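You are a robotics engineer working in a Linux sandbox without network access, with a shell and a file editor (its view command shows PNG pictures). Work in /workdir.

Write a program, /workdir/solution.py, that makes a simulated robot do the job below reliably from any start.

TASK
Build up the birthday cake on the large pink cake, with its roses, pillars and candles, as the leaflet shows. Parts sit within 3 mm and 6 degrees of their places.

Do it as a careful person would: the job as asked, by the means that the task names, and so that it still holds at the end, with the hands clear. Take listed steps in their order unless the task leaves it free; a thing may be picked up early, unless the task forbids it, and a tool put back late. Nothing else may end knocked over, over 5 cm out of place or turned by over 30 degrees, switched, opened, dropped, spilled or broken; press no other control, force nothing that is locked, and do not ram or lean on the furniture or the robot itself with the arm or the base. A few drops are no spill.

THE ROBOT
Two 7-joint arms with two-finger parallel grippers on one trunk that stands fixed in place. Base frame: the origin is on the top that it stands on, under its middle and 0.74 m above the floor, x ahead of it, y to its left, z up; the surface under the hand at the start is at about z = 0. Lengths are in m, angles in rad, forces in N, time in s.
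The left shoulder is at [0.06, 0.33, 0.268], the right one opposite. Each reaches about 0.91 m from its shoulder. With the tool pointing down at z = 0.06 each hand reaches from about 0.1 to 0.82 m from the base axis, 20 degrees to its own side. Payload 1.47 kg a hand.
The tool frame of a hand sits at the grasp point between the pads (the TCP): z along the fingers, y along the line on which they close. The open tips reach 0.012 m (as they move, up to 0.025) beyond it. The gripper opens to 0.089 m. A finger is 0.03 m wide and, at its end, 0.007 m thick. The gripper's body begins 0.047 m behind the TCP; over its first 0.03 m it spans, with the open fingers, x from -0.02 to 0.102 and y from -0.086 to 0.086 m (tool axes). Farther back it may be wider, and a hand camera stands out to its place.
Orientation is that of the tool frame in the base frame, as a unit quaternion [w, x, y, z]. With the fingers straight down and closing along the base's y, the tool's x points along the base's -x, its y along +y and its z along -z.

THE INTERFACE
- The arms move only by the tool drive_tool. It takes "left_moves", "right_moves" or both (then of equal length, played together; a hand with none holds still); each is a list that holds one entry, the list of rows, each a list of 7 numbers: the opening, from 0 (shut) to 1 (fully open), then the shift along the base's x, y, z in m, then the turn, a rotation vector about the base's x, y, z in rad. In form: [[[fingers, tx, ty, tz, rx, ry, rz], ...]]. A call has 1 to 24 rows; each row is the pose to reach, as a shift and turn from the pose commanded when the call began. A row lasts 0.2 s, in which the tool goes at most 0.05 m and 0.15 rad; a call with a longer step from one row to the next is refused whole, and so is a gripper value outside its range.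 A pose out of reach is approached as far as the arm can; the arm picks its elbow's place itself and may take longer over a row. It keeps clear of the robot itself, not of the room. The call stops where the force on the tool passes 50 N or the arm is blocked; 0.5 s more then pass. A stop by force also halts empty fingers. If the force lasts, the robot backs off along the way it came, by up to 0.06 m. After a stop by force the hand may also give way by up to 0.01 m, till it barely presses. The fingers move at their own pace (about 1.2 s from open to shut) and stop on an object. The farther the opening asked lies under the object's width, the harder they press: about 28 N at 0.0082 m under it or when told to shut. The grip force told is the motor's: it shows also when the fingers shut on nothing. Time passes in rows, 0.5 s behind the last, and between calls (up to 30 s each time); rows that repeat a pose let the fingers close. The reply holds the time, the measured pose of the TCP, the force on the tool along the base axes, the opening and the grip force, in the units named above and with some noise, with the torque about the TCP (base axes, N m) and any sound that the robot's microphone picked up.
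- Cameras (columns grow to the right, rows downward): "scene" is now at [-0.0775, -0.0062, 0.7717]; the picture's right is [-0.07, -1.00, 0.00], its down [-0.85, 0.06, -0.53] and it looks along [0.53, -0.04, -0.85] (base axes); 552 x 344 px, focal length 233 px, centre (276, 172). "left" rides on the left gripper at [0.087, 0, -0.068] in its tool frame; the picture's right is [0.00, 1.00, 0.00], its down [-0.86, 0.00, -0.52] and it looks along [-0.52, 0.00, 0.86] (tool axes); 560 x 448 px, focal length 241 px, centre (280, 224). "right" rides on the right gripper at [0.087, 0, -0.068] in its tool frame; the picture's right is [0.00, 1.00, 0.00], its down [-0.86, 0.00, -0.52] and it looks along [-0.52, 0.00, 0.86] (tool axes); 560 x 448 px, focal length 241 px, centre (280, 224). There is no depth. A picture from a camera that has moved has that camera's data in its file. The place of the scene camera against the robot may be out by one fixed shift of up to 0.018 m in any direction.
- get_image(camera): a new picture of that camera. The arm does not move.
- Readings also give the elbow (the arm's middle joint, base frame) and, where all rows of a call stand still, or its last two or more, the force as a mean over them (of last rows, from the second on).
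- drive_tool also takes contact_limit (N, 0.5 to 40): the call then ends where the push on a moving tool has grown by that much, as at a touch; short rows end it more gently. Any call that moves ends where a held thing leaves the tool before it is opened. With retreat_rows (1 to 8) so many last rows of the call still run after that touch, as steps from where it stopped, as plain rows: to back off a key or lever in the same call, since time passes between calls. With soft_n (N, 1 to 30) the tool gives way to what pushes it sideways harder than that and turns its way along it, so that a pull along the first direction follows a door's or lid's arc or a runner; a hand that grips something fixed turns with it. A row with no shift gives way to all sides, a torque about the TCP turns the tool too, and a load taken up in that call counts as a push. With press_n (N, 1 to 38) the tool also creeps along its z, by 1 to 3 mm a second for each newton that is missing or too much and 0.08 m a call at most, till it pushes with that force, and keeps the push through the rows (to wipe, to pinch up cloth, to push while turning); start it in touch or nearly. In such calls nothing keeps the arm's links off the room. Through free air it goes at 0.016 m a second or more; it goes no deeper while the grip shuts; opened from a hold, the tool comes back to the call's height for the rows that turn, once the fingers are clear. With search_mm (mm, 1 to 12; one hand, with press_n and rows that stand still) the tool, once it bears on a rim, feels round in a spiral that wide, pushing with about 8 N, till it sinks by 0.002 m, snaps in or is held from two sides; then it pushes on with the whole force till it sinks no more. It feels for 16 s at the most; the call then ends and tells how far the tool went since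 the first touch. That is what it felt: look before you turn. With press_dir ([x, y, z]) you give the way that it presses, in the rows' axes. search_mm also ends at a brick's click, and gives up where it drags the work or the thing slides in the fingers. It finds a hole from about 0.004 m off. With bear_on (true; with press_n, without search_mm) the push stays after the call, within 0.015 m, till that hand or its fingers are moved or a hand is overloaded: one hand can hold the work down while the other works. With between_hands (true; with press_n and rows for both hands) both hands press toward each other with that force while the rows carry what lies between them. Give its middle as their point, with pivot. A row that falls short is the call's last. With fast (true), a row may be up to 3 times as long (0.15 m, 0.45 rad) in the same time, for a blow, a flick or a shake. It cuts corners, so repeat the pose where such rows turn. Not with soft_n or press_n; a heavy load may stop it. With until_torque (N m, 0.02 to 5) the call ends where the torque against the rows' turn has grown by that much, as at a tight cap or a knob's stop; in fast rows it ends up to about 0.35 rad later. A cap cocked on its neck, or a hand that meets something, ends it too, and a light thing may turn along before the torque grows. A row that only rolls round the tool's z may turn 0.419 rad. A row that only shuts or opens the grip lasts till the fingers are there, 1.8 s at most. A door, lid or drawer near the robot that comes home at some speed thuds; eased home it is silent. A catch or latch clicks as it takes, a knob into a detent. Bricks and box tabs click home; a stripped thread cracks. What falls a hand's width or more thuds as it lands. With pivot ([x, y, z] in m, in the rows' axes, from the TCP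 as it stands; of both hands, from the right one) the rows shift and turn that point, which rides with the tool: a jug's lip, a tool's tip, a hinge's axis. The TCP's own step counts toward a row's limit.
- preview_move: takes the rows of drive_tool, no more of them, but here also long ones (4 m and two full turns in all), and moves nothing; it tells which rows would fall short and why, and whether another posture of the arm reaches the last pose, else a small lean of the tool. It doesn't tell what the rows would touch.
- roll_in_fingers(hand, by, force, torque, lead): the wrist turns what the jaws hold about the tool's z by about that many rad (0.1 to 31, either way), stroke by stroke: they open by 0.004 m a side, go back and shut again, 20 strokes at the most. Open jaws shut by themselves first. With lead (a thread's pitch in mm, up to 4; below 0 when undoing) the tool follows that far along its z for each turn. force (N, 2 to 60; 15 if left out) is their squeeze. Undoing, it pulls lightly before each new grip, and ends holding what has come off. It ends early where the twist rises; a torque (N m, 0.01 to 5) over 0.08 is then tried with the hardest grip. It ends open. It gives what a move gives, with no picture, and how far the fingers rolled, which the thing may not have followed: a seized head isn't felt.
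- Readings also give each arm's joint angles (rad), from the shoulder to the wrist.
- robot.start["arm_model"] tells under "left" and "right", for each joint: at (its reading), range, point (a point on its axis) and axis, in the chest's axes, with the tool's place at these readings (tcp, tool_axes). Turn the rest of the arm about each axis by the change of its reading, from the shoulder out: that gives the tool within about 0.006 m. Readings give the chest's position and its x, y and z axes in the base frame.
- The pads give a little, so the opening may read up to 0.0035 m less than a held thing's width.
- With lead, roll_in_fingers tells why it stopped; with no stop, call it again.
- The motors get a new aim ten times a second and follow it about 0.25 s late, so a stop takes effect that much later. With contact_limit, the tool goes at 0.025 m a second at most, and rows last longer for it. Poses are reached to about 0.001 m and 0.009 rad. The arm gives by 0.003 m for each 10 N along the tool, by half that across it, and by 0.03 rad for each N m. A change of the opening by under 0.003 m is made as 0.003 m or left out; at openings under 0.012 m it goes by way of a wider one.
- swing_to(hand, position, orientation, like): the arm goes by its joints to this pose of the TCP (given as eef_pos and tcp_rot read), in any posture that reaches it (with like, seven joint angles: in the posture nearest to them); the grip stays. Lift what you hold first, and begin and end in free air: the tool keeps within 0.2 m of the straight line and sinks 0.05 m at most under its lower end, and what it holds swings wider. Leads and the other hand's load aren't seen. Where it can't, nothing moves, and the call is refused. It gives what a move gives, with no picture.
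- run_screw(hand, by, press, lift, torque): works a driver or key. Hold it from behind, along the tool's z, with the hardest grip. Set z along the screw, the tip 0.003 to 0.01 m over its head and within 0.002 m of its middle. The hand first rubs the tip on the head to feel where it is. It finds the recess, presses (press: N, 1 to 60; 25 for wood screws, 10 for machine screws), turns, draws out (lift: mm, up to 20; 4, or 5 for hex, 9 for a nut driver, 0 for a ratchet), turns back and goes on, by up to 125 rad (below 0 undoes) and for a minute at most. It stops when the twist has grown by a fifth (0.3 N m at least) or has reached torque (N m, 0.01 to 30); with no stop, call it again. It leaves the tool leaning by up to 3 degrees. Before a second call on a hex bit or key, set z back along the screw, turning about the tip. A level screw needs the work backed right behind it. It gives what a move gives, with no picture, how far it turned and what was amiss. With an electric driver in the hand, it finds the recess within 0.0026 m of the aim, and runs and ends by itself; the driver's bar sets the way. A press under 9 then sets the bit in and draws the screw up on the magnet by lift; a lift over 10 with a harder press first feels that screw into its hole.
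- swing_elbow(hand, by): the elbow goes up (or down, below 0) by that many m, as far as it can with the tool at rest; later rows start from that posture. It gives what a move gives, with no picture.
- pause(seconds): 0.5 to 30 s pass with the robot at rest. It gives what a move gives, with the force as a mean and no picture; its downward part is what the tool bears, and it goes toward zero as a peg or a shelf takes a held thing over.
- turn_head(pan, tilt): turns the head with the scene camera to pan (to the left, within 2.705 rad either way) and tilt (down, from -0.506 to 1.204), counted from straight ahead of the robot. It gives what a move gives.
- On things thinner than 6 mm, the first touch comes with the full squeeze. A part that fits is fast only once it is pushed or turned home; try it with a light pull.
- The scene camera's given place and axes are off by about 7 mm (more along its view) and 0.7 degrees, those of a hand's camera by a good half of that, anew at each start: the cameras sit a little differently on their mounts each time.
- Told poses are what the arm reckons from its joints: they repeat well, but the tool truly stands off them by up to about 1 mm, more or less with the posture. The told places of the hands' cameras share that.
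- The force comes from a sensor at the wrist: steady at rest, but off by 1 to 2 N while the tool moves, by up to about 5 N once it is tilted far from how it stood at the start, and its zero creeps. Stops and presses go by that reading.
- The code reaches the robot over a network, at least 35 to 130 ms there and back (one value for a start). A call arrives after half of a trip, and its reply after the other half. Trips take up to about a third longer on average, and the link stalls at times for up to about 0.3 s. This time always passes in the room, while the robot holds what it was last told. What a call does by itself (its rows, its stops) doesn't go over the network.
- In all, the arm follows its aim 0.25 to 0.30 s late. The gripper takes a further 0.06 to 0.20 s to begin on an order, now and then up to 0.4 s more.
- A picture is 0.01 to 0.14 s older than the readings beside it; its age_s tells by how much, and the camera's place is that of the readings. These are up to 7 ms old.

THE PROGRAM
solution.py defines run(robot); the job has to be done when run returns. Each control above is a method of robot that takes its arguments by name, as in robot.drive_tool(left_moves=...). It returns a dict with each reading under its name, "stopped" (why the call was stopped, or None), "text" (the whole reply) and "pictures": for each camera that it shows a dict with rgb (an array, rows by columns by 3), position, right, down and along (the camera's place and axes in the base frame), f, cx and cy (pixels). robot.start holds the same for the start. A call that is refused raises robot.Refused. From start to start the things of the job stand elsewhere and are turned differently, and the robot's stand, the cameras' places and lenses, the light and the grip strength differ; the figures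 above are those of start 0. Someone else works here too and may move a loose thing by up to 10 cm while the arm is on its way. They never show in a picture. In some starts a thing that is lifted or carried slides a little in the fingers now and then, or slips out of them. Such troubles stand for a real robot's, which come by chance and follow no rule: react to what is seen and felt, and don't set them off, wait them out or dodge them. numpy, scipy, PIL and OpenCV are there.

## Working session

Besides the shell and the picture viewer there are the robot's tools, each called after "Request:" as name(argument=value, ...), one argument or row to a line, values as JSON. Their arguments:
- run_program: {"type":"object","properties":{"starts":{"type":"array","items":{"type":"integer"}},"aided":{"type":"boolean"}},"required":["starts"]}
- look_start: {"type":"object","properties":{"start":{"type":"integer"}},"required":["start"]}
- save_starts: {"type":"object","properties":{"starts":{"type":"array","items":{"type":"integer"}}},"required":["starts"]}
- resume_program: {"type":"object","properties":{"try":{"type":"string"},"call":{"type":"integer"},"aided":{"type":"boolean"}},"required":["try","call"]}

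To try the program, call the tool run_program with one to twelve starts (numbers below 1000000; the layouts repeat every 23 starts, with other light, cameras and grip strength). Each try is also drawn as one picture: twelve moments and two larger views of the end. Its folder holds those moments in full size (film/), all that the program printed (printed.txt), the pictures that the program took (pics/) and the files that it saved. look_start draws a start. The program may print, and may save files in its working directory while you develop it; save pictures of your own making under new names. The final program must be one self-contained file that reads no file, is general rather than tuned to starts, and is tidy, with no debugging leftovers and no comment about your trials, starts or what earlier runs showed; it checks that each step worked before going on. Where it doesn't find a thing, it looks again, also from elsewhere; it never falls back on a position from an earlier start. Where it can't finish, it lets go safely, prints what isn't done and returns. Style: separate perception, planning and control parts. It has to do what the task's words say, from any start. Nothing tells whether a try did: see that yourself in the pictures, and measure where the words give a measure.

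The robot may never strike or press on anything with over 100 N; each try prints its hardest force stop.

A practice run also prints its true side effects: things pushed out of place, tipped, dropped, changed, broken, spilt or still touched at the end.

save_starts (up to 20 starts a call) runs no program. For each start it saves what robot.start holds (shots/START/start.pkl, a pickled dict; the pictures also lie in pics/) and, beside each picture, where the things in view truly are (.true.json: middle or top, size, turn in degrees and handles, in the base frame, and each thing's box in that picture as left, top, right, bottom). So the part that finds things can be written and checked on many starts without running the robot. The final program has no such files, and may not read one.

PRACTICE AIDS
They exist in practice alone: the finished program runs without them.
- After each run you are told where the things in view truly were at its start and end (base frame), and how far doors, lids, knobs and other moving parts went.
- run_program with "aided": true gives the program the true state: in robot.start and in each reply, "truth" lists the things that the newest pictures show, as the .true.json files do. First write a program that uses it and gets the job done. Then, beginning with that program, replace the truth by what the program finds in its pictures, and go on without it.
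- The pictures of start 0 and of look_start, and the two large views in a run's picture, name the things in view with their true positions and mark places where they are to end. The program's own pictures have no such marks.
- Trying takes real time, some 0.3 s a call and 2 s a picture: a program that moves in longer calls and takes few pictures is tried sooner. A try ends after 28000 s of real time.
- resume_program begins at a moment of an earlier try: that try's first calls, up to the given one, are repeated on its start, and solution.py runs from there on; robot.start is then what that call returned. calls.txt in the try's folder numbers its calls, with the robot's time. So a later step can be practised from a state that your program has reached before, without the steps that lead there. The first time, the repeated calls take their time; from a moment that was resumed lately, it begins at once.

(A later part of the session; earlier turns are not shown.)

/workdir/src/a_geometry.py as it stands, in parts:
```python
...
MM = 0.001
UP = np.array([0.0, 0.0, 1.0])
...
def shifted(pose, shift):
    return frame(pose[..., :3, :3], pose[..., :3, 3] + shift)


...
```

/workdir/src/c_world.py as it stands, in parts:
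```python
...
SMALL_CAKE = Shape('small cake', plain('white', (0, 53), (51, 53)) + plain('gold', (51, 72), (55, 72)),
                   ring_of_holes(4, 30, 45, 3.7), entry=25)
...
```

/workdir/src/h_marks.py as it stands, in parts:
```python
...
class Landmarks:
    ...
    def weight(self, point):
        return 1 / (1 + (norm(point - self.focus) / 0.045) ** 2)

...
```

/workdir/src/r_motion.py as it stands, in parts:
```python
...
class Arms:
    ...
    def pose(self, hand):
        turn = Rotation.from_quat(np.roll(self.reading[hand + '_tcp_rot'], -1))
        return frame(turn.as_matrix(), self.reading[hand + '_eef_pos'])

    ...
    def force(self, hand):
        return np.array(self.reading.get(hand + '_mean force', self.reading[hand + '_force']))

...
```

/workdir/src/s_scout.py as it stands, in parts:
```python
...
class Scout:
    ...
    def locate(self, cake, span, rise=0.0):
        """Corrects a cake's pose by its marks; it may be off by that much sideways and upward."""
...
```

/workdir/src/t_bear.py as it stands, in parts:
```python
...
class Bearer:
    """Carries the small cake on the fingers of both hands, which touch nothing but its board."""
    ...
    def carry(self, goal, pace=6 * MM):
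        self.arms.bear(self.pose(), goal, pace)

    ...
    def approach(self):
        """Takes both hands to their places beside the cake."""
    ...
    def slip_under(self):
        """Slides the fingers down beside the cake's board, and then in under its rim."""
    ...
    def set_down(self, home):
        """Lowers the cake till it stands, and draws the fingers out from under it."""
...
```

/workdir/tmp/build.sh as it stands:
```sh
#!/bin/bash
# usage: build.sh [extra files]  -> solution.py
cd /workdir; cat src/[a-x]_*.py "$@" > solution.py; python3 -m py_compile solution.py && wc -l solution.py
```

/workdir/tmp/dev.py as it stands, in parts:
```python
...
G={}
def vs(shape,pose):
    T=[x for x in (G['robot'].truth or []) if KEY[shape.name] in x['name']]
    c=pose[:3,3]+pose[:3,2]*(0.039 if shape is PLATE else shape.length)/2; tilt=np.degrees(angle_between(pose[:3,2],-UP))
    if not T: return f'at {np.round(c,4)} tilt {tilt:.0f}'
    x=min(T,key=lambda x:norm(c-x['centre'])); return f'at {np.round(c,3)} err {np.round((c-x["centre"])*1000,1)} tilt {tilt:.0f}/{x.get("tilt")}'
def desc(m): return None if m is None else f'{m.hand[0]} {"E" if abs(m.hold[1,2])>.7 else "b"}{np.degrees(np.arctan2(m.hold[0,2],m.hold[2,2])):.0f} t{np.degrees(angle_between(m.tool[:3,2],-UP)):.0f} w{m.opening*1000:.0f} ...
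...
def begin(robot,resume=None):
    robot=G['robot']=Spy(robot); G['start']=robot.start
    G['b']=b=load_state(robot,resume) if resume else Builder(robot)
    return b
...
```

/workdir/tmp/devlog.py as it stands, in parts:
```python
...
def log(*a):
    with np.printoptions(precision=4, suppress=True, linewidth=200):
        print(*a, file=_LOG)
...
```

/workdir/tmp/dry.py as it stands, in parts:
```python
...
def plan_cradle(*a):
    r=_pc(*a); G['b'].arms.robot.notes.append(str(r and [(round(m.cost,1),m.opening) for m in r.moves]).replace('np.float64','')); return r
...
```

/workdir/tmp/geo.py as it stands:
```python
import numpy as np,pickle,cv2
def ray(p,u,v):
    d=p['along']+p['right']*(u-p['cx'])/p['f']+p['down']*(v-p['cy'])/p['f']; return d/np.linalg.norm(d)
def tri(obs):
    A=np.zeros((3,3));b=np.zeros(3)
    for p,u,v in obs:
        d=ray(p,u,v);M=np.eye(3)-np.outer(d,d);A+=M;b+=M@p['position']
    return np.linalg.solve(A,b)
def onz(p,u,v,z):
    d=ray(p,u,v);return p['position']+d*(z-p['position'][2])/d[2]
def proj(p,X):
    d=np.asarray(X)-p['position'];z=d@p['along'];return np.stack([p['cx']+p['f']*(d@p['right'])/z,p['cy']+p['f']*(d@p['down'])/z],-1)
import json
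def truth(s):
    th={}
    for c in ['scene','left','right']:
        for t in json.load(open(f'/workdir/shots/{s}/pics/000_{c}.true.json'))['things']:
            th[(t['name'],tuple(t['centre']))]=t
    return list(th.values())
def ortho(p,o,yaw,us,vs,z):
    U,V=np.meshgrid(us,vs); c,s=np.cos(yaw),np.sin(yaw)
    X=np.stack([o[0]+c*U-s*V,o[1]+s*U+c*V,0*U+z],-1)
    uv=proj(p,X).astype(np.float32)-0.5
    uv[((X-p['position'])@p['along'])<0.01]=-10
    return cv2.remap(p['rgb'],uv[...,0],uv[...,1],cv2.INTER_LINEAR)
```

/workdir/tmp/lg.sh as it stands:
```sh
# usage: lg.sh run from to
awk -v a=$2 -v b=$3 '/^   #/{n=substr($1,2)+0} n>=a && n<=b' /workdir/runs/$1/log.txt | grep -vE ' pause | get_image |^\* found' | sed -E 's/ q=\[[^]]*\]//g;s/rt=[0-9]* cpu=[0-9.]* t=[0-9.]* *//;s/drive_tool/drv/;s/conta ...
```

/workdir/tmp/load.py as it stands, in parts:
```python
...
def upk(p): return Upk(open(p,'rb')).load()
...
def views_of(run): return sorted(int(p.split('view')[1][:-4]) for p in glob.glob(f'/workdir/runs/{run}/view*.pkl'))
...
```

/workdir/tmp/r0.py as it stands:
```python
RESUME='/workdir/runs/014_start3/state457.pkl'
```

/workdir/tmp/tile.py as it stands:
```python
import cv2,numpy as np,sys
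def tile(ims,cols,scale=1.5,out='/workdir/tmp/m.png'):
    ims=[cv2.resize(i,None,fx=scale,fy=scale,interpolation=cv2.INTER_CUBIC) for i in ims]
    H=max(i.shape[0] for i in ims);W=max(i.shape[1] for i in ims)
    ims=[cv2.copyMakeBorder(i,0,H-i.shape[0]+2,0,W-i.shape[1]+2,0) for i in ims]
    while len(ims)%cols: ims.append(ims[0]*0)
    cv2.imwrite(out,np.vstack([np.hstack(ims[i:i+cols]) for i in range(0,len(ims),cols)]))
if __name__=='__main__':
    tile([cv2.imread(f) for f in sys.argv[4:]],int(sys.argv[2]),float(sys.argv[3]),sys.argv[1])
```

```bash
cd /workdir; for r in runs/020_*; do echo "$r: $(grep -E '^\* cradle' $r/log.txt | tail -1 | cut -c1-100)"; grep -E '^\* weight' $r/log.txt | sed -n '2p;3p;6p' | sed -E 's/at \[[^]]*\] //; s/ +/ /g' | cut -c1-130; done
```

```text
runs/020_start10: * cradle ['l b24 t24 w86 c2.1', 'r b24 t24 w86 c2.1']
* weight 3.61 [-3.06 -0.55 -1.69] [ 4.12 1.08 -0.65] err [-0.6 -1.8 2.2] tilt 0/1
* weight 3.51 [-3.09 -0.51 -1.69] [ 3.73 1.1 -0.55] err [-1.4 -2.6 3.8] tilt 0/1
* weight 3.11 [-1.97 -0.21 -1.35] [ 2.44 0.85 -0.49] err [-1.2 -1.7 4.2] tilt 0/1
runs/020_start12: 
runs/020_start15: * cradle ['l b-30 t30 w72 c3.9', 'r b30 t30 w86 c2.2']
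* weight 3.58 [ 0.25 2.39 -2. ] [ 0.62 -3.92 -1.88] err [-0.4 0.3 0.2] tilt 0/0
* weight 3.39 [ 0.57 2.47 -1.89] [ 0.92 -3.89 -1.8 ] err [-1. 1.1 -0.2] tilt 0/2
* weight 3.47 [ 0.34 2.08 -2.01] [ 0.95 -3.65 -1.76] err [-1.3 0.2 0.6] tilt 0/2
runs/020_start16: * cradle ['l b-30 t30 w55 c3.7', 'r b30 t30 w86 c2.2']
* weight 3.63 [-0.46 3.13 -1.29] [ 0.75 -3. -2.36] err [0.5 0.6 1. ] tilt 0/0
* weight 3.32 [-0.51 3.1 -1.24] [ 0.65 -2.97 -2.1 ] err [0.7 0.3 3.2] tilt 0/0
* weight 3.2 [-0.33 3.03 -1.05] [ 0.57 -2.97 -2.17] err [1.2 0.6 2.5] tilt 0/1
runs/020_start17: * cradle ['l b-24 t24 w86 c3.7', 'r b-36 t36 w86 c3.1']
* weight 3.19 [ 2.56 3.74 -1.92] [-1.74 -3.24 -1.6 ] err [1.5 1.4 0.9] tilt 0/1
* weight 3.09 [ 1.82 2.59 -2.07] [-1.21 -2.03 -1.35] err [1.9 1.1 2.5] tilt 0/0
* weight 2.8 [ 2.03 2.58 -1.84] [-0.73 -2.21 -1.29] err [1.2 0.2 3.1] tilt 0/1
runs/020_start18: * cradle ['l b-30 t30 w72 c4.1', 'r b30 t30 w86 c2.2']
* weight 3.29 [-0.78 3.34 -1.72] [-0.12 -2.93 -2.08] err [-1.5 1.6 1.5] tilt 0/3
* weight 3.05 [-0.7 3.08 -1.37] [-0.47 -2.49 -2.19] err [-1. 1.4 3.4] tilt 0/7
* weight 0.31 [-2.6 2.6 -1.18] [ 1.46 -2.63 0.36] err [1.7 4.8 5.4] tilt 0/10
runs/020_start19: * cradle ['l b30 t30 w86 c1.6', 'r b-36 t36 w55 c5.0']
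* weight 3.33 [ 1.27 2.56 -2.32] [-0.86 -2.26 -1.57] err [-1.3 0.7 1.9] tilt 0/1
* weight 3.06 [ 1.32 3.27 -2.37] [-0.39 -2.81 -1.25] err [-0.3 -0. 3.6] tilt 0/4
* weight 2.74 [ 1.48 3.58 -2.23] [-0.39 -2.7 -1.07] err [-0.7 0.1 4. ] tilt 0/4
runs/020_start2: * cradle ['l b30 t30 w86 c1.6', 'r b-30 t30 w72 c2.5']
* weight 3.52 [ 0.62 2.84 -1.57] [-1.44 -2.75 -1.42] err [ 0.7 -0.6 0.1] tilt 0/1
* weight 3.27 [-0.53 1.59 -1.6 ] [-0.24 -1.32 -1.14] err [ 0.6 -0.7 0.8] tilt 0/5
* weight 3.37 [-0.17 1.55 -1.68] [-0.33 -1.13 -1.16] err [0.7 0.1 0.2] tilt 0/7
runs/020_start4: * cradle ['l b30 t30 w86 c1.6', 'r b-30 t30 w72 c3.5']
* weight 3.35 [ 0.26 2.2 -2.17] [-1.01 -3.3 -0.92] err [-0.4 0.4 0.9] tilt 0/1
* weight 3.45 [ 0.56 1.62 -2.36] [-1.28 -3.05 -0.83] err [-0.6 -0.4 1.1] tilt 0/5
* weight 3.24 [ 0.36 1.66 -2.28] [-0.88 -2.69 -0.7 ] err [-0.8 -0. 0.7] tilt 0/5
runs/020_start5: * cradle ['l b-30 t30 w55 c3.6', 'r b-36 t36 w86 c3.1']
* weight 3.58 [-0.6 2.57 -2.3 ] [ 0.5 -2.91 -2.02] err [-1.1 0.6 0.6] tilt 0/0
* weight 2.84 [-0.41 2.41 -1.77] [ 0.33 -2.87 -1.81] err [-0.6 1.4 1.7] tilt 0/2
* weight 3.51 [-0.26 1.8 -2.21] [ 0.22 -2.32 -2.04] err [-0.5 1.4 1.5] tilt 0/3
runs/020_start8: * cradle ['l b-30 t30 w55 c3.6', 'r b30 t30 w86 c2.2']
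* weight 3.37 [ 0.54 0.61 -1.32] [ 0.84 -0.98 -2.29] err [-0.9 1.1 1.1] tilt 0/1
* weight 3.01 [ 0.33 1.85 -1.27] [ 0.93 -2.57 -1.98] err [0.3 0.7 6.5] tilt 0/3
* weight 3.23 [ 0.29 1.02 -1.28] [ 0.74 -1.82 -2.19] err [-0. 1.4 6.3] tilt 0/3
runs/020_start9: * cradle ['l b-30 t30 w55 c3.6', 'r b30 t30 w86 c2.2']
* weight 3.56 [-0.5 2.79 -1.43] [ 0.04 -2.38 -2.08] err [0.5 1.2 0.9] tilt 0/0
* weight 3.27 [-0.39 2.81 -1.31] [-0.2 -2.35 -1.91] err [0.6 0.9 3.6] tilt 0/2
* weight 2.89 [-0.5 2.7 -1.05] [ 0.1 -2.64 -1.79] err [0.5 2. 4.2] tilt 0/2
```

```bash
cd /workdir; bash tmp/lg.sh 020_start18 613 700 200 | grep -E '^\*|^!!|^==' | head -30; ls runs/020_start18 | grep -v -E '^view|^state|^held'; grep -iE 'cake|plate' runs/020_start18/printed.txt | head; ls runs/020_start18/film
```

```text
* weight 0.0 [-0.32 0.09 -0.36] [-0.37 0.21 -0.15] at [0.501 0.044 0.201] err [-2.4 15.5 27.3] tilt 0/6
* weight -3.53 [-0.42 0.28 -0.23] [-1.38 0.24 3.25] at [0.501 0.044 0.194] err [-0.7 13.5 20.5] tilt 0/4
* weight -0.11 [-0.26 0.12 -0.3 ] [-0.67 0.22 -0.1 ] at [0.497 0.044 0.201] err [-4.8 13.9 27.3] tilt 0/6
* weight -5.99 [0.03 0.57 3.08] [-0.49 -0.45 2.4 ] at [0.497 0.044 0.194] err [-6.6 13.9 21.4] tilt 0/8
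* weight 0.19 [-0.28 0.33 -0.5 ] [-0.58 0.16 -0.2 ] at [0.496 0.041 0.202] err [-7. 11.1 27.6] tilt 0/6
* weight -1.04 [-0.1 0.62 1.04] [-0.5 0.08 -0.51] at [0.496 0.041 0.195] err [-9.1 11. 22.4] tilt 0/8
* weight -2.14 [0.22 0.62 1.51] [-0.64 0.13 0.12] at [0.496 0.041 0.194] err [-9. 12. 22.2] tilt 0/9
* weight 0.11 [-0.55 0.29 -0.34] [-0.49 0.37 -0.28] at [0.497 0.038 0.202] err [-5.7 8.2 27.7] tilt 0/6
* weight -0.52 [-0.4 0.55 0.52] [-0.52 0.1 -0.51] at [0.498 0.038 0.197] err [-3.4 8.8 24.3] tilt 0/7
* weight -1.31 [-0.45 1.07 0.91] [-0.07 -0.2 -0.11] at [0.497 0.038 0.196] err [-3.5 9.8 22.8] tilt 0/8
* weight -5.27 [-0.63 1.06 3.26] [-0.36 -0.23 1.5 ] at [0.498 0.038 0.194] err [-4.5 8.7 22.5] tilt 0/8
* weight 0.12 [-0.5 0.29 -0.33] [-0.56 0.09 -0.3 ] at [0.502 0.038 0.201] err [ 1.6 7.9 27.4] tilt 0/6
* weight -0.81 [-0.57 0.79 0.25] [-0.37 0.21 0.05] at [0.501 0.038 0.196] err [ 2.2 9.1 23.1] tilt 0/7
* weight -1.22 [-0.77 0.97 0.65] [-0.12 -0.46 0.06] at [0.501 0.038 0.196] err [ 3.3 8.9 22.6] tilt 0/8
* weight -4.68 [-0.64 0.93 2.65] [-0.69 -0.28 1.52] at [0.501 0.038 0.195] err [ 2.3 8.8 22.5] tilt 0/8
!! TROUBLE Setback the small cake did not get onto the spike
== STATE 660 small cake 1 t=1095.8 rt=2379
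* MOVED separator plate [0.5 0.041 0.148] [0.498 0.05 0.153] 8 None
* MOVED small white cake [0.216 0.131 0.066] [0.496 0.053 0.175] 8 None
* offset left 663 [-0.1 -1.5 1.2] 0.09 0.41 d=0.22 el=40
* offset right 666 [0.5 1.3 1.7] 0.1 0.3 d=0.22 el=40
* spike [ 0.4 -0.3 -110. ] at [0.499 0.041 0.148] err [ 1. -9. -5.5] tilt 0/8
* motion [-12.7 -2.1 0. ] 14.2 fit 0.0
!! TROUBLE Lost a small cake is missing
* motion [ 9.9 33.9 0. ] 12.1 fit 0.07
!! TROUBLE Lost a small cake is missing
* motion [10.1 34.4 -0. ] 13.0 fit 0.07
!! TROUBLE Lost a small cake is missing
* motion [ 9.5 33.8 0. ] 11.6 fit 0.07
!! TROUBLE Lost a small cake is missing
calls.txt
film
film.png
log.txt
pics
printed.txt
solution.py
ution.py", line 2222, in search_cake
    raise Lost(cake.shape, cake.top)
<run_path>.Lost: a small cake is missing
['small cake', 'holder', 'holder', 'holder', 'holder', 'candle', 'candle', 'candle', 'candle']
00_0s.png
01_37s.png
02_80s.png
03_153s.png
04_216s.png
05_299s.png
06_374s.png
07_518s.png
08_721s.png
09_888s.png
10_1039s.png
11_1191s.png
```

```bash
cd /workdir; cat > tmp/t52.py <<'E'
exec(open('/workdir/tmp/load.py').read())
import os
for run in sorted(os.path.basename(p) for p in glob.glob(f'/workdir/runs/{sys.argv[1]}_*')):
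    L={}
    for n in views_of(run)[::-1][:60]:
        for t in upk(f'/workdir/runs/{run}/view{n}.pkl').truth or []:
            for k in ('large pink','separator','small white'):
                if k in t['name'] and 'pillar' not in t['name']: L.setdefault(k,t)
        if len(L)==3: break
    if len(L)<3: print(run,list(L)); continue
    c={k:np.array(t['centre']) for k,t in L.items()}
    print(run,'plate-big',np.round((c['separator']-c['large pink'])[:2]*1000,1),'small-plate',np.round((c['small white']-c['separator'])*1000,1),{k:(t.get('yaw'),t.get('turn'),t.get('tilt')) for k,t in L.items()}.values())
print(L['small white'])
E
OMP_NUM_THREADS=1 python3 tmp/t52.py 020; tail -12 runs/020_start17/printed.txt | cut -c1-600
```

```text
020_start10 plate-big [0. 1.] small-plate [ 0. -1. 22.] dict_values([(133.0, None, 0), (-138.0, None, 0), (130.0, None, 0)])
020_start12 plate-big [ 135. -134.] small-plate [-383.  297.   36.] dict_values([(135.0, None, 0), (135.0, None, 0), (135.0, None, 0)])
020_start15 plate-big [2. 0.] small-plate [ 0.  0. 22.] dict_values([(135.0, None, 0), (-135.0, None, 0), (134.0, None, 0)])
020_start16 plate-big [-1.  0.] small-plate [ 0.  0. 22.] dict_values([(135.0, None, 0), (-135.0, None, 0), (136.0, None, 0)])
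020_start17 plate-big [-1. -1.] small-plate [-1. -1. 22.] dict_values([(136.0, None, 0), (-134.0, None, 0), (136.0, None, 0)])
020_start18 plate-big [-2. 10.] small-plate [-2.  3. 22.] dict_values([(43.0, None, 0), (134.0, None, 8), (34.0, None, 8)])
020_start19 plate-big [ 0. -1.] small-plate [ 1.  0. 22.] dict_values([(88.0, None, 0), (88.0, None, 0), (90.0, None, 0)])
020_start2 plate-big [-1.  0.] small-plate [-1.  0. 22.] dict_values([(0.0, None, 0), (180.0, None, 0), (89.0, None, 0)])
020_start4 plate-big [0. 0.] small-plate [ 0.  0. 22.] dict_values([(-90.0, None, 0), (1.0, None, 0), (92.0, None, 0)])
020_start5 plate-big [0. 2.] small-plate [ 0.  0. 22.] dict_values([(135.0, None, 0), (-135.0, None, 0), (135.0, None, 0)])
020_start8 plate-big [-1. -1.] small-plate [ 0. -1. 22.] dict_values([(135.0, None, 0), (-134.0, None, 0), (139.0, None, 0)])
020_start9 plate-big [0. 2.] small-plate [-1. -1. 22.] dict_values([(135.0, None, 0), (45.0, None, 0), (137.0, None, 0)])
{'name': 'small white cake', 'centre': [0.462, -0.031, 0.17], 'size': [0.144, 0.144, 0.055], 'yaw': 137.0, 'tilt': 0, 'foot_top_z': [0.142, 0.197]}
[]
```

```bash
cd /workdir; cat src/g_parts.py src/h_marks.py
```

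```text
# ======================================================================================
# Perception: the loose parts
# ======================================================================================

SURE_FIT = 0.4
LOOK_ALIKE = {'yellow': 'gold', 'gold': 'yellow'}


class Outline:
    """Points on a shape's silhouette and on its face, for each angle between its axis and the eye.

    They are given in the shape's frame, turned so that the eye lies toward +x.
    """

    STEP, EDGE_POINTS, FACE_POINTS = np.radians(5), 48, 16

    def __init__(self, shape):
        self.palette = sorted(set(shape.colours))
        corners = np.vstack([[0, 0], np.c_[shape.depths, shape.radii], [shape.length, 0]])
        along = np.r_[0, np.cumsum(norm(np.diff(corners, axis=0)))]
        self.grain = along[-1] / 170
        marks = np.arange(0, along[-1], self.grain)
        depths, radii = (np.interp(marks, along, column) for column in corners.T)
        rings = radii[:, None, None] * circle(96) + depths[:, None, None] * UP
        rows = np.clip(np.searchsorted(along, marks) - 2, 0, len(shape.colours) - 1)
        colours = np.repeat([self.palette.index(shape.colours[row]) for row in rows], rings.shape[1])
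        tables = [self.trace(rings, colours, tilt) for tilt in np.arange(0, np.pi + 0.01, self.STEP)]
        self.points, self.normals, self.colours, sizes = (np.array(table) for table in zip(*tables))
        self.weights = np.repeat(sizes / sizes.mean(0), [self.EDGE_POINTS, self.FACE_POINTS], 1) / self.points.shape[1]

    def trace(self, rings, colours, tilt):
        axes, points = about(1, tilt), rings.reshape(-1, 3)
        flat = (rings @ axes)[..., :2] / self.grain * 2
        flat += 4 - flat.min((0, 1))
        front = np.full((flat.max((0, 1))[::-1] + 5).astype(int), -1, np.int32)
        for i in np.arange(len(rings) - 1)[::1 if tilt < np.pi / 2 else -1]:
            hull = cv2.convexHull(np.round(flat[i:i + 2].reshape(-1, 2)).astype(np.int32))
            cv2.fillConvexPoly(front, hull, int(i))
        mask = (front >= 0).astype(np.uint8)
        rim = max(cv2.findContours(mask, cv2.RETR_EXTERNAL, cv2.CHAIN_APPROX_NONE)[0], key=len)[:, 0]
        picks = np.linspace(0, len(rim), self.EDGE_POINTS, endpoint=False).astype(int)
        tangents = unit(rim[(picks + 4) % len(rim)] - rim[picks - 4])
        inside = np.argwhere(cv2.erode(mask, np.ones((5, 5))))[:, ::-1]
        spots = np.vstack([rim[picks], inside[np.linspace(0, len(inside) - 1, self.FACE_POINTS + 2).astype(int)[1:-1]]])
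        ring = front[spots[:, 1], spots[:, 0]]
        nearest = ring * rings.shape[1] + norm(flat[ring] - spots[:, None]).argmin(1)
        places = np.c_[(spots - flat[0, 0]) * self.grain / 2, points[nearest] @ axes[:, 2]] @ axes.T
        normals = np.c_[-tangents[:, 1], tangents[:, 0], np.zeros(len(picks))] @ axes.T
        return places, normals, colours[nearest], (cv2.arcLength(rim, True), mask.sum())

    def evidence(self, view, tops, axes, spread, by_cake=False):
        """For each pose: the mean support (-1 to 1) that its points get from the view, and the share seen.

        By a cake, white takes on the cake's colour: there faint edges count, and none that lack the part's colour.
        """
        toward = view.eye - tops
        sides = np.round(angle_between(toward, axes) / self.STEP).astype(int)
        turned = np.swapaxes(axes_along(axes, toward), 1, 2)
        points = tops[:, None] + self.points[sides] @ turned
        pixel = (spread * norm(toward) / view.focal)[:, None, None]
        edge, face = np.split(points, [self.EDGE_POINTS], 1)
        outward, depth = self.normals[sides] @ turned, np.clip(1.5 * MM, pixel, 2.2 * pixel)
        places = np.hstack([edge - outward * pixel, edge + outward * pixel, edge - outward * depth, face])
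        inner, outer, body = np.split(sample(view.tints, view.project(places)), [self.EDGE_POINTS, 2 * self.EDGE_POINTS], 1)
        palette = [{'white': 'pale' if by_cake else 'ivory', 'gold': 'shiny'}.get(colour, colour) for colour in self.palette]
        own = np.choose(self.colours[sides], [likeness(colour, body) for colour in palette])
        half, anyhow, bar = (0.15, 0.8, 0.7) if by_cake else (0.35, 1.1, 0.45)
        edges = contrast(inner, outer, half) * (anyhow + (2 - anyhow) * own[:, :self.EDGE_POINTS]) - bar
        seen = view.sees(points) * self.weights[sides]
        return (np.hstack([edges, own[:, self.EDGE_POINTS:] - 0.6]) * seen).sum(1), seen.sum(1)


outline_of = functools.cache(Outline)


def sphere(count):
    """Directions spread evenly all round."""
    steps = np.arange(count) + 0.5
    return direction(steps * np.pi * (3 - 5 ** 0.5), np.arcsin(1 - 2 * steps / count))


class Fitter:
    """Fits a shape to several views. With platforms it has to rest on them or on the table; without, it is by a cake."""

    def __init__(self, shape, views, random, platforms=None):
        self.shape, self.views, self.random, self.platforms = shape, views, random, platforms

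    def unrest(self, tops, axes):
        """How far each pose floats or sinks in, from 0 to 1; an upright part may stand in a hole."""
        if self.platforms is None or self.shape is PLATE:
            return 0
        rings = tops[:, None] + axes[:, None] * self.shape.depths[:, None]
        lowest = rings[..., 2] - self.shape.radii * norm(axes[:, :2])[:, None]
        floating = (lowest - level_under(rings, self.platforms)).min(1)
        sunk = (level_under(rings, self.platforms[:1]) - lowest).max(1)
        for solid in self.platforms[1:]:
            inside = (0.5 * self.shape.radii - solid.distance(rings)).max(1)
            sunk = np.maximum(sunk, inside * ramp(axes[:, 2], -0.998, -0.99))
        miss = np.maximum(np.maximum(floating, sunk) - 0.5 * MM, 0)
        return miss / (miss + 4 * MM)

    def support(self, tops, axes, spread=1.0):
        """How well the views bear out each pose, and how much of it they show; both summed over the views."""
        total, seen = np.sum([outline_of(self.shape).evidence(view, tops, axes, spread, self.platforms is None)
                              for view in self.views], 0)
        return total - 0.3 * len(self.views) * self.unrest(tops, axes), seen

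    def refine(self, pose, shift, turn, stiffness=0.0, spread=1.0, rounds=12):
        """The best pose near the given one, its support, and its fit (about 0.5 for a true part, 0 for none).

        `shift` and `turn` tell how far off the pose may be, and `stiffness` how much it is to be trusted.
        """
        scale = np.r_[np.full(3, shift), np.broadcast_to(turn, 2)]

        def unpack(values):
            axes = unit(pose[:3, 2] + (values * scale)[..., 3:] @ pose[:3, :2].T)
            return pose[:3, 3] + (values * scale)[..., :3] + (pose[:3, 2] - axes) * self.shape.middle, axes

        def score(values):
            return self.support(*unpack(values), spread)[0] - stiffness * np.log1p(norm(values) ** 2)

        top, axis = unpack(search(score, np.zeros(5), np.ones(5), self.random, rounds)[0])
        total, seen = self.support(top[None], axis[None], spread)
        return frame(axes_along(axis, pose[:3, 0]), top), total[0], total[0] / (seen[0] + 0.25 * len(self.views) ** 0.5)

    def any_way(self, spot):
        """The pose of a part whose middle lies near the spot, and its fit. Poses of easy rest are favoured."""
        shape, axes = self.shape, np.vstack([-UP, UP, sphere(260)])
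        axes = axes[axes[:, 2] < {PLATE: -0.8, CANDLE: 0.3}.get(shape, 2)]
        depths = shape.middle + shape.length * (np.linspace(-0.3, 0.3, 5) if shape.length > 0.05 else np.zeros(1))
        tops = spot - axes * depths[:, None, None]
        scores = self.support(tops.reshape(-1, 3), np.tile(axes, (len(depths), 1)), 2.0)[0].reshape(tops.shape[:2])
        poses, scores = frame(axes_along(axes), tops[scores.argmax(0), range(len(axes))]), scores.max(0)
        rough = []
        while len(rough) < 4 and np.isfinite(scores.max()):
            best = scores.argmax()
            scores[angle_between(axes, axes[best]) < 0.9] = -np.inf
            rough.append(self.refine(poses[best], 3 * MM, 0.2, spread=1.4, rounds=6))
        free = self.refine(max(rough, key=lambda entry: entry[1])[0], 1.5 * MM, 0.12)
        if abs(free[0][2, 2]) < 0.6:
            free = max(free, self.refine(shape.reversed(free[0]), 2 * MM, 0.1), key=lambda entry: entry[1])
        found = [(1.0, free)]
        for pose in poses[np.abs(axes[:, 2]) == 1]:
            found.append((1.15 if pose[2, 2] < 0 else 1.03, self.refine(pose, 3 * MM, 0, rounds=9)))
        if abs(free[0][2, 2]) < 0.6:
            flat = frame(axes_along(free[0][:3, 2] * [1, 1, 0], UP), free[0][:3, 3] + UP * free[0][2, 2] * shape.middle)
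            found.append((1.1, self.refine(flat, 2 * MM, (0, 0.1), rounds=9)))
        pose, _, fit = max(found, key=lambda entry: entry[0] * entry[1][1])[1]
        return pose, fit


def nearest_views(views, spot, count=8):
    return sorted((view for view in views if view.sees(spot, 15 * MM)), key=lambda view: norm(view.eye - spot))[:count]


def coloured_spots(views, colour, cells, size, count):
    """The cells (x, y, z, 3) at which most views show a blob of the colour, best first."""
    votes = pooled(views, [likeness(colour, view.tints) for view in views], cells, 1.0)
    step = norm(cells[1, 0, 0] - cells[0, 0, 0])
    votes = ndimage.gaussian_filter(votes, size / step / 2, mode='constant')
    peaks = np.argwhere((votes == ndimage.maximum_filter(votes, 1 + 2 * int(size / step + 0.5))) & (votes > 0.12))
    peaks = peaks[np.argsort(-votes[tuple(peaks.T)])[:count]]
    return cells[tuple(peaks.T)]


def find_parts(shape, views, cells, world, count, random, hunches=()):
    """Parts of a shape that the world does not hold yet, as (fit, thing), best first.

    About `count` are expected; `hunches` are spots to try besides those that the colour points to.
    """
    colour, size = shape.colours[0], min(shape.radius, 25 * MM)
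    alike = [solid for item in world.items for solid in item.solids_of(colour, LOOK_ALIKE.get(colour, colour))]
    views = [view.past(world.solids()).blind_to(alike) for view in views]
    found = []
    for spot in [*coloured_spots(views, colour, cells, size, 2 * count + 3), *hunches]:
        near = nearest_views(views, spot)
        if len(near) >= 2 and not (count and any(fit > SURE_FIT and thing.distance(spot) < 0 for fit, thing in found)):
            pose, fit = Fitter(shape, near, random, world.platforms(spot, 0.08)).any_way(spot)
            found.append((fit, Thing(shape, pose)))
    kept = []
    for fit, thing in sorted(found, key=lambda entry: -entry[0]):
        if min(item.distance(thing.middle) for item in world.items + [other for _, other in kept]) > 3 * MM:
            kept.append((fit, thing))
    return kept


# ======================================================================================
# Perception: a part over its seat
# ======================================================================================

class Landmarks:
    """The free holes of a cake and the parts on it; those near the focus count most."""

    def __init__(self, cake, holes, parts, focus):
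        self.centres, self.bores = cake.holes()[holes], cake.shape.bores[holes]
        self.top, self.parts, self.focus = cake.top, parts, focus

    def weight(self, point):
        return 1 / (1 + (norm(point - self.focus) / 0.045) ** 2)

    def evidence(self, view, motions):
        """How well the view bears out each motion (n, 4, 4) of the cake, and how much of the marks it shows."""
        total, shown = np.zeros(len(motions)), 0.0
        width = max(0.6 * MM, 0.9 * norm(view.eye - self.focus) / view.focal)
        for centre, bore in zip(self.centres, self.bores):
            rings = centre + np.array([bore - width, bore + width])[:, None, None] * circle(24)
            seen = view.sees(transform(motions, rings[1])) * self.weight(centre) / 24
            inner, outer = (sample(view.tints, view.project(transform(motions, ring)))[..., 0] for ring in rings)
            total += (np.sqrt(np.clip(1 - np.exp(inner - outer), 0, 0.6)) * seen).sum(1) - 0.15 * seen.sum(1)
            shown += seen.sum(1).mean()
        for part in self.parts:
            poses, weight = motions @ part.pose, 0.4 * self.weight(part.middle)
            support, seen = outline_of(part.shape).evidence(view, poses[:, :3, 3], poses[:, :3, 2], 1.0)
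            total, shown = total + weight * support, shown + weight * seen.mean()
        return total, shown

    def offset(self, view, span=5 * MM):
        """How far, across the line of sight, the marks show from where they should; the fit; and how much shows."""
        across, shift = axes_along(self.focus - view.eye)[:, :2], np.zeros(3)
        for half in (span, 1.2 * MM):
            shifts = shift + grid(*[np.linspace(-half, half, 13)] * 2) @ across.T
            total, shown = self.evidence(view, frame(origin=shifts))
            weights = np.maximum(total - total.max() + 0.08 * abs(total.max()), 0) + 1e-12
            shift = shifts[total.argmax()] if half == span else weights @ shifts / weights.sum()
        return shift, total.max() / (shown + 0.1), shown

    def motion(self, views, span, turn, rise, random):
        """The motion of the cake, by about that shift, turn and rise at most, that the views bear out best; and the fit."""
        def motions(values):
            return frame(about(2, values[..., 3]), self.top + values[..., :3]) @ frame(origin=-self.top)

        def score(values):
            return sum(self.evidence(view, motions(values))[0] for view in views)

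        steps = np.array([2.5 * MM, 2.5 * MM, 3 * MM, 3 * MM / norm(self.centres - self.top).max(initial=0.075)])
        counts = np.floor(np.array([span, span, rise, turn]) / steps)
        tries = grid(*(np.arange(-count, count + 1) for count in counts)) * steps
        best = tries[np.concatenate([score(some) for some in np.array_split(tries, 1 + len(tries) // 2000)]).argmax()]
        values, total = search(score, best, steps * [0.5, 0.5, 0.5 if rise else 1e-4, 0.5], random, 7, 60)
        return motions(values), total / (0.1 + sum(self.evidence(view, motions(values[None]))[1] for view in views))


def common_shift(views, offsets, focus):
    """The level shift of a cake that best explains the offsets seen in the views."""
    across = np.vstack([axes_along(focus - view.eye)[:, :2].T for view in views])
    seen = np.sum(across * np.repeat(offsets, 2, 0), 1)
    return np.r_[np.linalg.solve(across[:, :2].T @ across[:, :2] + 0.05 * np.eye(2), across[:, :2].T @ seen), 0]


def fit_held(shape, views, pose, tool, random, trust):
    """The pose of a part in a hand. It is taken to have slid only if that fits better by `trust`.

    A pillar, whose ends look much alike, is also tried the other way round.
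    """
    fitter, across = Fitter(shape, views, random), tool[:3, 1]
    pad = transform(tool, UP[None] * (finger_reach(0.02) - 8 * MM))[0]
    pad = pose[:3, 3] + pose[:3, 2] * np.clip((pad - pose[:3, 3]) @ pose[:3, 2], 0, shape.length)
    tight, loose = np.array([[0.8 * MM, 0.5 * MM, 0.8 * MM, 0.02, 0.012], [5.5 * MM, 0.7 * MM, 5.5 * MM, 0.27, 0.02]])

    def unpack(values):
        turns = rotation(values[:, 3:] @ [across, np.cross(across, pose[:3, 2])])
        return pad + turns @ (pose[:3, 3] - pad) + values[:, :3] @ tool[:3, :3].T, turns @ pose[:3, 2]

    def score(values, scale, spread=1.0):
        return fitter.support(*unpack(values), spread)[0] - 0.01 * norm(values / scale) ** 2

    shifts = np.arange(-5, 6) * 2 * MM
    slides = grid(shifts, [0], shifts, np.radians(np.arange(-40, 41, 4)), [0])
    kept = search(functools.partial(score, scale=tight), np.zeros(5), tight, random, 8)
    slid = search(functools.partial(score, scale=loose), slides[score(slides, loose, 1.6).argmax()], 1.4 * tight, random, 10)
    tops, axes = unpack((slid if slid[1] > kept[1] + trust else kept)[0][None])
    found = frame(axes_along(axes[0], pose[:3, 0]), tops[0])
    if shape is PILLAR:
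        other, support, _ = fitter.refine(shape.reversed(found), 1.5 * MM, 0.02, 0.02)
        if support > max(slid[1], kept[1]) + 0.1:
            return other
    return found


def height_over_seat(views, seat):
    """How far a part that stands in a seat is from home, and the fit."""
    heights = np.arange(-3 * MM, seat.shape.entry, 0.25 * MM)
    tops = seat.pose[:3, 3] + np.outer(heights, UP)
    total, seen = Fitter(seat.shape, views, None).support(tops, np.tile(-UP, (len(tops), 1)))
    fits = ndimage.gaussian_filter1d(total / (seen + 0.25), 1.5)
    return heights[fits.argmax()], fits.max()


def turn_to_feet(views, plate):
    """The pose of a held plate, turned about its axis so that its feet lie where they show from the side; and the fit."""
    turns, total, seen = np.radians(np.arange(-45, 45, 0.5)), 0, 0.5
    feet = transform(plate @ frame(about(2, turns)), FEET).reshape(-1, 3)
    for view in views:
        shifts = grid(np.arange(-6, 7) * 0.7 * MM, np.arange(-6, 7) * MM) @ axes_along(plate[:3, 3] - view.eye, plate[:3, 2])[:, [1, 0]].T
        body = outline_of(PLATE).evidence(view, plate[:3, 3] + shifts, np.tile(plate[:3, 2], (len(shifts), 1)), 1.0)[0]
        likely = np.argsort(-body)[:12]
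        found = np.array([outline_of(FOOT).evidence(view, feet + shift, np.tile(plate[:3, 2], (len(feet), 1)), 1.0, True)
                          for shift in shifts[likely]]).reshape(len(likely), 2, -1, 4).sum(3)
        total, seen = total + (found[:, 0] + body[likely, None] - body.max()).max(0), seen + found[:, 1].mean()
    fits = ndimage.gaussian_filter1d(total / seen, 1.5, mode='wrap')
    return plate @ frame(about(2, turns[fits.argmax()])), fits.max() - np.median(fits)
```

```bash
cd /workdir; for s in 15 5 9 17 8 4; do a=$(grep -E '^== STATE .* plate' runs/020_start$s/log.txt | tail -1 | awk '{print $3}'); b=$(grep -E '^== STATE .* small' runs/020_start$s/log.txt | head -1 | awk '{print $3}'); echo "--- $s $a $b"; bash tmp/lg.sh 020_start$s $a $((b+8)) 150 | grep -E '^\* (held|spike|pressed|SEATED|feet)|cl=3.0|cl=5.0|cl=6' | sed -E 's/ w=.*//' | tail -7; done; grep -E '^== STATE .* small' runs/020_start18/log.txt | head -2
```

```text
--- 15 422 463
* feet 0.27 22.398029735794623
* held at [ 0.464 -0.032 0.176] err [-0.1 -0.6 -0.6] tilt 0/0 fit 0.55 moved [ 0.1 -0.2 -0.7] 0.2
 #456 drv cl=3.0 right n=13 d=[ 0.6 -0.1 -8.3] p=[0.4639, -0.0312, 0.1789] F=[-0.35, -0.27, -0.73]
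 #457 drv cl=6.5 right n=5 d=[ 0. 0. -3.7] p=[0.464, -0.0311, 0.1753] F=[-0.23, -0.22, -0.22]
* pressed, short 0.1
* SEATED plate at [ 0.463 -0.031 0.147] err [-0.6 -0.4 -0.6] tilt 0/0
* spike [ 0.1 0. -110. ] at [ 0.464 -0.031 0.147] err [-0.4 0.2 -0.6] tilt 0/0
--- 5 505 548
* feet 0.27 22.597565711926038
* held at [ 0.465 -0.041 0.177] err [-0.3 -0. -0.1] tilt 0/0 fit 0.58 moved [-0.2 0. 0.4] 0.2
 #541 drv cl=3.0 right n=13 d=[ 0.1 0.2 -8.2] p=[0.4665, -0.0395, 0.1778] F=[-0.29, 0.49, -0.09]
 #542 drv cl=6.5 right n=5 d=[ 0. 0. -3.4] p=[0.4666, -0.0395, 0.1747] F=[0.0, 0.28, -0.17]
* pressed, short 0.3
* SEATED plate at [ 0.466 -0.04 0.147] err [-0.2 -0.1 -0.5] tilt 0/0
* spike [ 1.2 0.7 -110. ] at [ 0.465 -0.039 0.147] err [-0.5 1.1 -0.5] tilt 0/0
--- 9 484 526
* feet 0.32 53.15513346042592
* held at [ 0.463 -0.033 0.175] err [-0. -0.1 -0.5] tilt 1/1 fit 0.55 moved [-0.2 -0.6 -1. ] 0.9
 #519 drv cl=3.0 right n=13 d=[-0.1 -0.2 -8.8] p=[0.4637, -0.0302, 0.1792] F=[-0.24, 0.0, -0.33]
 #520 drv cl=6.5 right n=5 d=[ 0. 0. -3.3] p=[0.464, -0.0299, 0.1762] F=[-0.16, 0.0, 0.89]
* pressed, short 0.3
* SEATED plate at [ 0.463 -0.031 0.148] err [ 0.1 0.1 -0.4] tilt 0/0
* spike [ 1.5 0.4 -110. ] at [ 0.462 -0.03 0.148] err [-0.8 0.9 -0.4] tilt 0/0
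--- 17 425 473
 #463 drv cl=3.0 right n=13 d=[-0.5 -0.3 -8.6] p=[0.4659, -0.0322, 0.1768] F=[0.15, 0.09, -0.56]
 #464 drv cl=6.5 right n=5 d=[ 0. 0. -3.] p=[0.4658, -0.0322, 0.1751] F=[0.15, 0.34, 0.85]
 #465 drv cl=5.09 right n=3 d=[ 0. 0. -1.3] p=[0.4657, -0.0321, 0.1744] F=[0.39, -0.46, 3.31]
 #466 drv cl=3.0 right n=3 d=[ 0. 0. -0.6] p=[0.4658, -0.032, 0.1744] F=[-0.56, -0.52, 4.04]
* pressed, short 0.6
* SEATED plate at [ 0.465 -0.033 0.147] err [ 0.7 -0.5 -1.3] tilt 0/0
* spike [ 1.6 -0.7 -110. ] at [ 0.463 -0.033 0.147] err [-0.9 -0.6 -1.3] tilt 0/0
--- 8 434 481
* held at [ 0.463 -0.034 0.175] err [-0.1 -0.7 -0.7] tilt 1/0 fit 0.57 moved [-0.2 -0.9 -0.2] 0.7
 #470 drv cl=3.0 right n=13 d=[-0.2 -0.4 -8.2] p=[0.4616, -0.0308, 0.1784] F=[0.09, -0.49, -0.53]
 #471 drv cl=6.5 right n=5 d=[ 0. 0. -3.8] p=[0.462, -0.0306, 0.1753] F=[-0.06, -0.68, 0.94]
 #472 drv cl=5.03 right n=3 d=[ 0. 0. -0.7] p=[0.4621, -0.0306, 0.175] F=[0.02, -1.03, 2.15]
* pressed, short 0.3
* SEATED plate at [ 0.463 -0.032 0.146] err [-0.1 -0.8 -1.6] tilt 0/0
* spike [ 1.1 -1.2 -110. ] at [ 0.461 -0.031 0.146] err [-1.9 -0.5 -1.6] tilt 0/0
--- 4 533 575
* feet 0.27 68.00237565001225
* held at [0.425 0.158 0.177] err [-0.1 0.7 -0.8] tilt 1/0 fit 0.54 moved [-0.1 0.5 0.1] 0.7
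 #568 drv cl=3.0 left n=14 d=[ 0.2 0.3 -8.9] p=[0.4248, 0.1568, 0.1777] F=[-0.37, -0.11, -0.27]
 #569 drv cl=6.5 left n=5 d=[ 0. 0. -3.4] p=[0.4248, 0.1568, 0.1745] F=[-0.3, -0.22, 0.5]
* pressed, short 0.2
* SEATED plate at [0.425 0.157 0.147] err [-0.4 0. -0.6] tilt 0/0
* spike [ -0.5 0.6 -110. ] at [0.424 0.158 0.147] err [-0.7 0.8 -0.6] tilt 0/0
== STATE 565 small cake 1 t=901.8 rt=1876
== STATE 660 small cake 1 t=1095.8 rt=2379
```

```bash
cd /workdir; cat > tmp/x1.py <<'E'
def run(robot):
    b=begin(robot,globals().get('RESUME')); sc=b.scout; seat=sc.seats[3][0]
    def tr(): 
        t=[x for x in G['robot'].truth if 'small white' in x['name']]
        return t and t[0]['tilt']
    for pace,sq in [(12,7),(20,7),(6,7),(12,5),(20,5),(12,9),(30,7),(12,7),(20,7),(6,7)]:
        globals()['SQUEEZE']=sq*MM
        sc.locate(sc.small,20*MM); plan=plan_cradle(b.handling,sc.small,seat); B=Bearer(b.arms,sc.small,plan)
        B.approach(); B.slip_under(); t0=b.arms.reading['clock']
        B.carry(shifted(B.way[0],UP*14*MM),2*MM); B.weight(); a=vs(SMALL_CAKE,B.pose())
        aloft=shifted(B.way[0],UP*(B.way[-2]-B.way[0])[2,3])
        B.carry(aloft,pace*MM); B.carry(B.way[-2],pace*MM); B.weight()
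        log('* X',pace,sq,[desc(m) for m in plan.moves],a[20:],'>',vs(SMALL_CAKE,B.pose())[20:],round(b.arms.reading['clock']-t0,1),b.arms.force('left'),b.arms.force('right'))
        B.carry(aloft,pace*MM); B.carry(shifted(B.way[0],UP*14*MM),pace*MM); B.weight(); log('* X   back',vs(SMALL_CAKE,B.pose())[20:])
        B.set_down(B.way[0])
E
echo "RESUME='/workdir/runs/020_start18/state565.pkl'" > tmp/r0.py; bash tmp/build.sh tmp/devlog.py tmp/dev.py tmp/r0.py tmp/x1.py
```

```text
2861 solution.py
```

Request:
resume_program(
  try="020_start18",
  call=565,
  aided=true,
)

```text
start 18: the program crashed; ended at 1127 s after 100 calls; force stops 0; side effects: none; picture: runs/021_start18/film.png
truly, at the start (base frame, m): large pink cake middle [0.5, 0.041, 0.049], turned 43.0 degrees; spiked cake pillar middle [0.707, -0.363, 0.021], turned -169.0 degrees; spiked cake pillar middle [0.575, -0.339, 0.021], turned -120.0 degrees; spiked cake pillar middle [0.729, -0.079, 0.019], turned 90.0 degrees; spiked cake pillar middle [0.691, -0.021, 0.014], turned -41.0 degrees; red sugar rose middle [0.744, -0.322, 0.029], turned -92.0 degrees; yellow sugar rose middle [0.643, -0.059, 0.029], turned -146.0 degrees; red sugar rose middle [0.689, -0.119, 0.029], turned 105.0 degrees; yellow sugar rose middle [0.632, -0.438, 0.01], turned 136.0 degrees; red sugar rose middle [0.458, -0.235, 0.029], turned 170.0 degrees; yellow sugar rose middle [0.852, -0.227, 0.029], turned 133.0 degrees; separator plate middle [0.598, -0.166, 0.03], turned 135.0 degrees; small white cake middle [0.216, 0.131, 0.066], turned 135.0 degrees; gold candle holder middle [0.391, 0.313, 0.017], turned 57.0 degrees; blue twist candle middle [0.392, 0.202, 0.039], turned 135.0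 degrees; gold candle holder middle [0.244, -0.015, 0.027], turned 42.0 degrees
truly, at the end (base frame, m): large pink cake middle [0.5, 0.041, 0.049], turned 43.0 degrees; spiked cake pillar middle [0.576, -0.339, 0.021], turned -123.0 degrees; red sugar rose middle [0.429, 0.063, 0.086], turned 18.0 degrees; yellow sugar rose middle [0.483, 0.113, 0.086], turned 92.0 degrees; red sugar rose middle [0.516, -0.032, 0.086], turned -60.0 degrees; yellow sugar rose middle [0.445, -0.01, 0.086], turned -104.0 degrees; separator plate middle [0.5, 0.041, 0.148], turned 132.0 degrees; small white cake middle [0.263, 0.121, 0.062], turned 109.0 degrees; gold candle holder middle [0.391, 0.313, 0.017], turned 57.0 degrees; blue twist candle middle [0.392, 0.202, 0.039], turned 135.0 degrees; gold candle holder middle [0.244, -0.015, 0.027], turned 42.0 degrees; blue twist candle middle [0.357, 0.237, 0.039], turned 135.0 degrees; gold candle holder middle [0.152, 0.212, 0.027], turned 79.0 degrees; blue twist candle middle [0.322, 0.272, 0.039], turned 135.0 degrees; gold candle holder middle [0.189, 0.25, 0.027], turned 79.0 degrees; blue twist candle middle [0.286, 0.308, 0.039], turned 135.0 degrees
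Traceback (most recent call last):
  File "solution.py", line 2854, in run
    sc.locate(sc.small,20*MM); plan=plan_cradle(b.handling,sc.small,seat); B=Bearer(b.arms,sc.small,plan)
    ~~~~~~~~~^^^^^^^^^^^^^^^^
  File "solution.py", line 2782, in g
    r=f(*a,**k)
  File "solution.py", line 2216, in locate
    raise Lost(cake.shape, cake.top)
<run_path>.Lost: a small cake is missing
```

```bash
cd /workdir; grep -E '^\* (X|weight)' runs/021_start18/log.txt | sed -E 's/ +/ /g' | cut -c1-260
```

```text
* weight -0.59 [-1.03 -0.27 0.67] [-0.55 0.2 -0.08]
* weight 4.83 [-0.86 3.55 -2. ] [ 0.01 -3.25 -2.24] at [0.215 0.131 0.079] err [-0.7 1.8 0.1] tilt 0/0
* weight 4.3 [-0.61 1.77 -1.85] [-0.81 -1.23 -1.86] at [0.399 0.072 0.231] err [-0.7 2.3 -0.6] tilt 0/1
* X 12 7 ['l b-30 t30 w72 c4.1', 'r b30 t30 w86 c2.2'] 9] err [-0.7 1.8 0.1] tilt 0/0 > 1] err [-0.7 2.3 -0.6] tilt 0/1 13.5 [-0.61 1.77 -1.85] [-0.81 -1.23 -1.86]
* weight 4.04 [-0.51 2.75 -1.77] [-0.42 -2.28 -1.68] at [0.217 0.131 0.08 ] err [-1.1 1.8 -0.5] tilt 0/2
* X back ] err [-1.1 1.8 -0.5] tilt 0/2
* weight 0.18 [-0.45 0.09 -0.08] [-0.4 0.28 -0.1 ]
* weight 3.71 [-0.49 3. -1.71] [-0.28 -2.53 -2.18] at [0.216 0.131 0.08 ] err [-0. 0.4 1.7] tilt 0/1
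* weight 3.45 [-0.96 3.4 -1.72] [-0.31 -2.87 -1.91] at [0.499 0.041 0.231] err [0.4 0.5 2.5] tilt 0/2
* X 20 7 ['l b-30 t30 w55 c3.9', 'r b30 t30 w86 c2.2'] ] err [-0. 0.4 1.7] tilt 0/1 > 1] err [0.4 0.5 2.5] tilt 0/2 10.9 [-0.96 3.4 -1.72] [-0.31 -2.87 -1.91]
* weight 3.73 [-0.51 2.66 -1.74] [ 0. -2.12 -2.17] at [0.217 0.131 0.08 ] err [0.1 0.5 4.2] tilt 0/0
* X back ] err [0.1 0.5 4.2] tilt 0/0
* weight 0.64 [-0.37 0.29 -0.36] [-0.69 -0.04 -0.28]
* weight 3.17 [ 0. 2.93 -1.98] [-0.76 -2.56 -1.83] at [0.217 0.132 0.08 ] err [-1. 0.8 2.6] tilt 0/2
* weight 3.05 [-0.09 3.2 -1.71] [-1.05 -2.8 -1.98] at [0.499 0.04 0.232] err [-0.2 0.8 3.6] tilt 0/3
* X 6 7 ['l b-30 t30 w55 c3.9', 'r b-36 t36 w86 c3.0'] ] err [-1. 0.8 2.6] tilt 0/2 > 2] err [-0.2 0.8 3.6] tilt 0/3 24.7 [-0.09 3.2 -1.71] [-1.05 -2.8 -1.98]
* weight -2.86 [-0.32 0.47 -0.48] [ 0.65 -1.64 2.7 ] at [0.217 0.132 0.081] err [-15.9 11.5 9.9] tilt 0/13
* X back 1] err [-15.9 11.5 9.9] tilt 0/13
```

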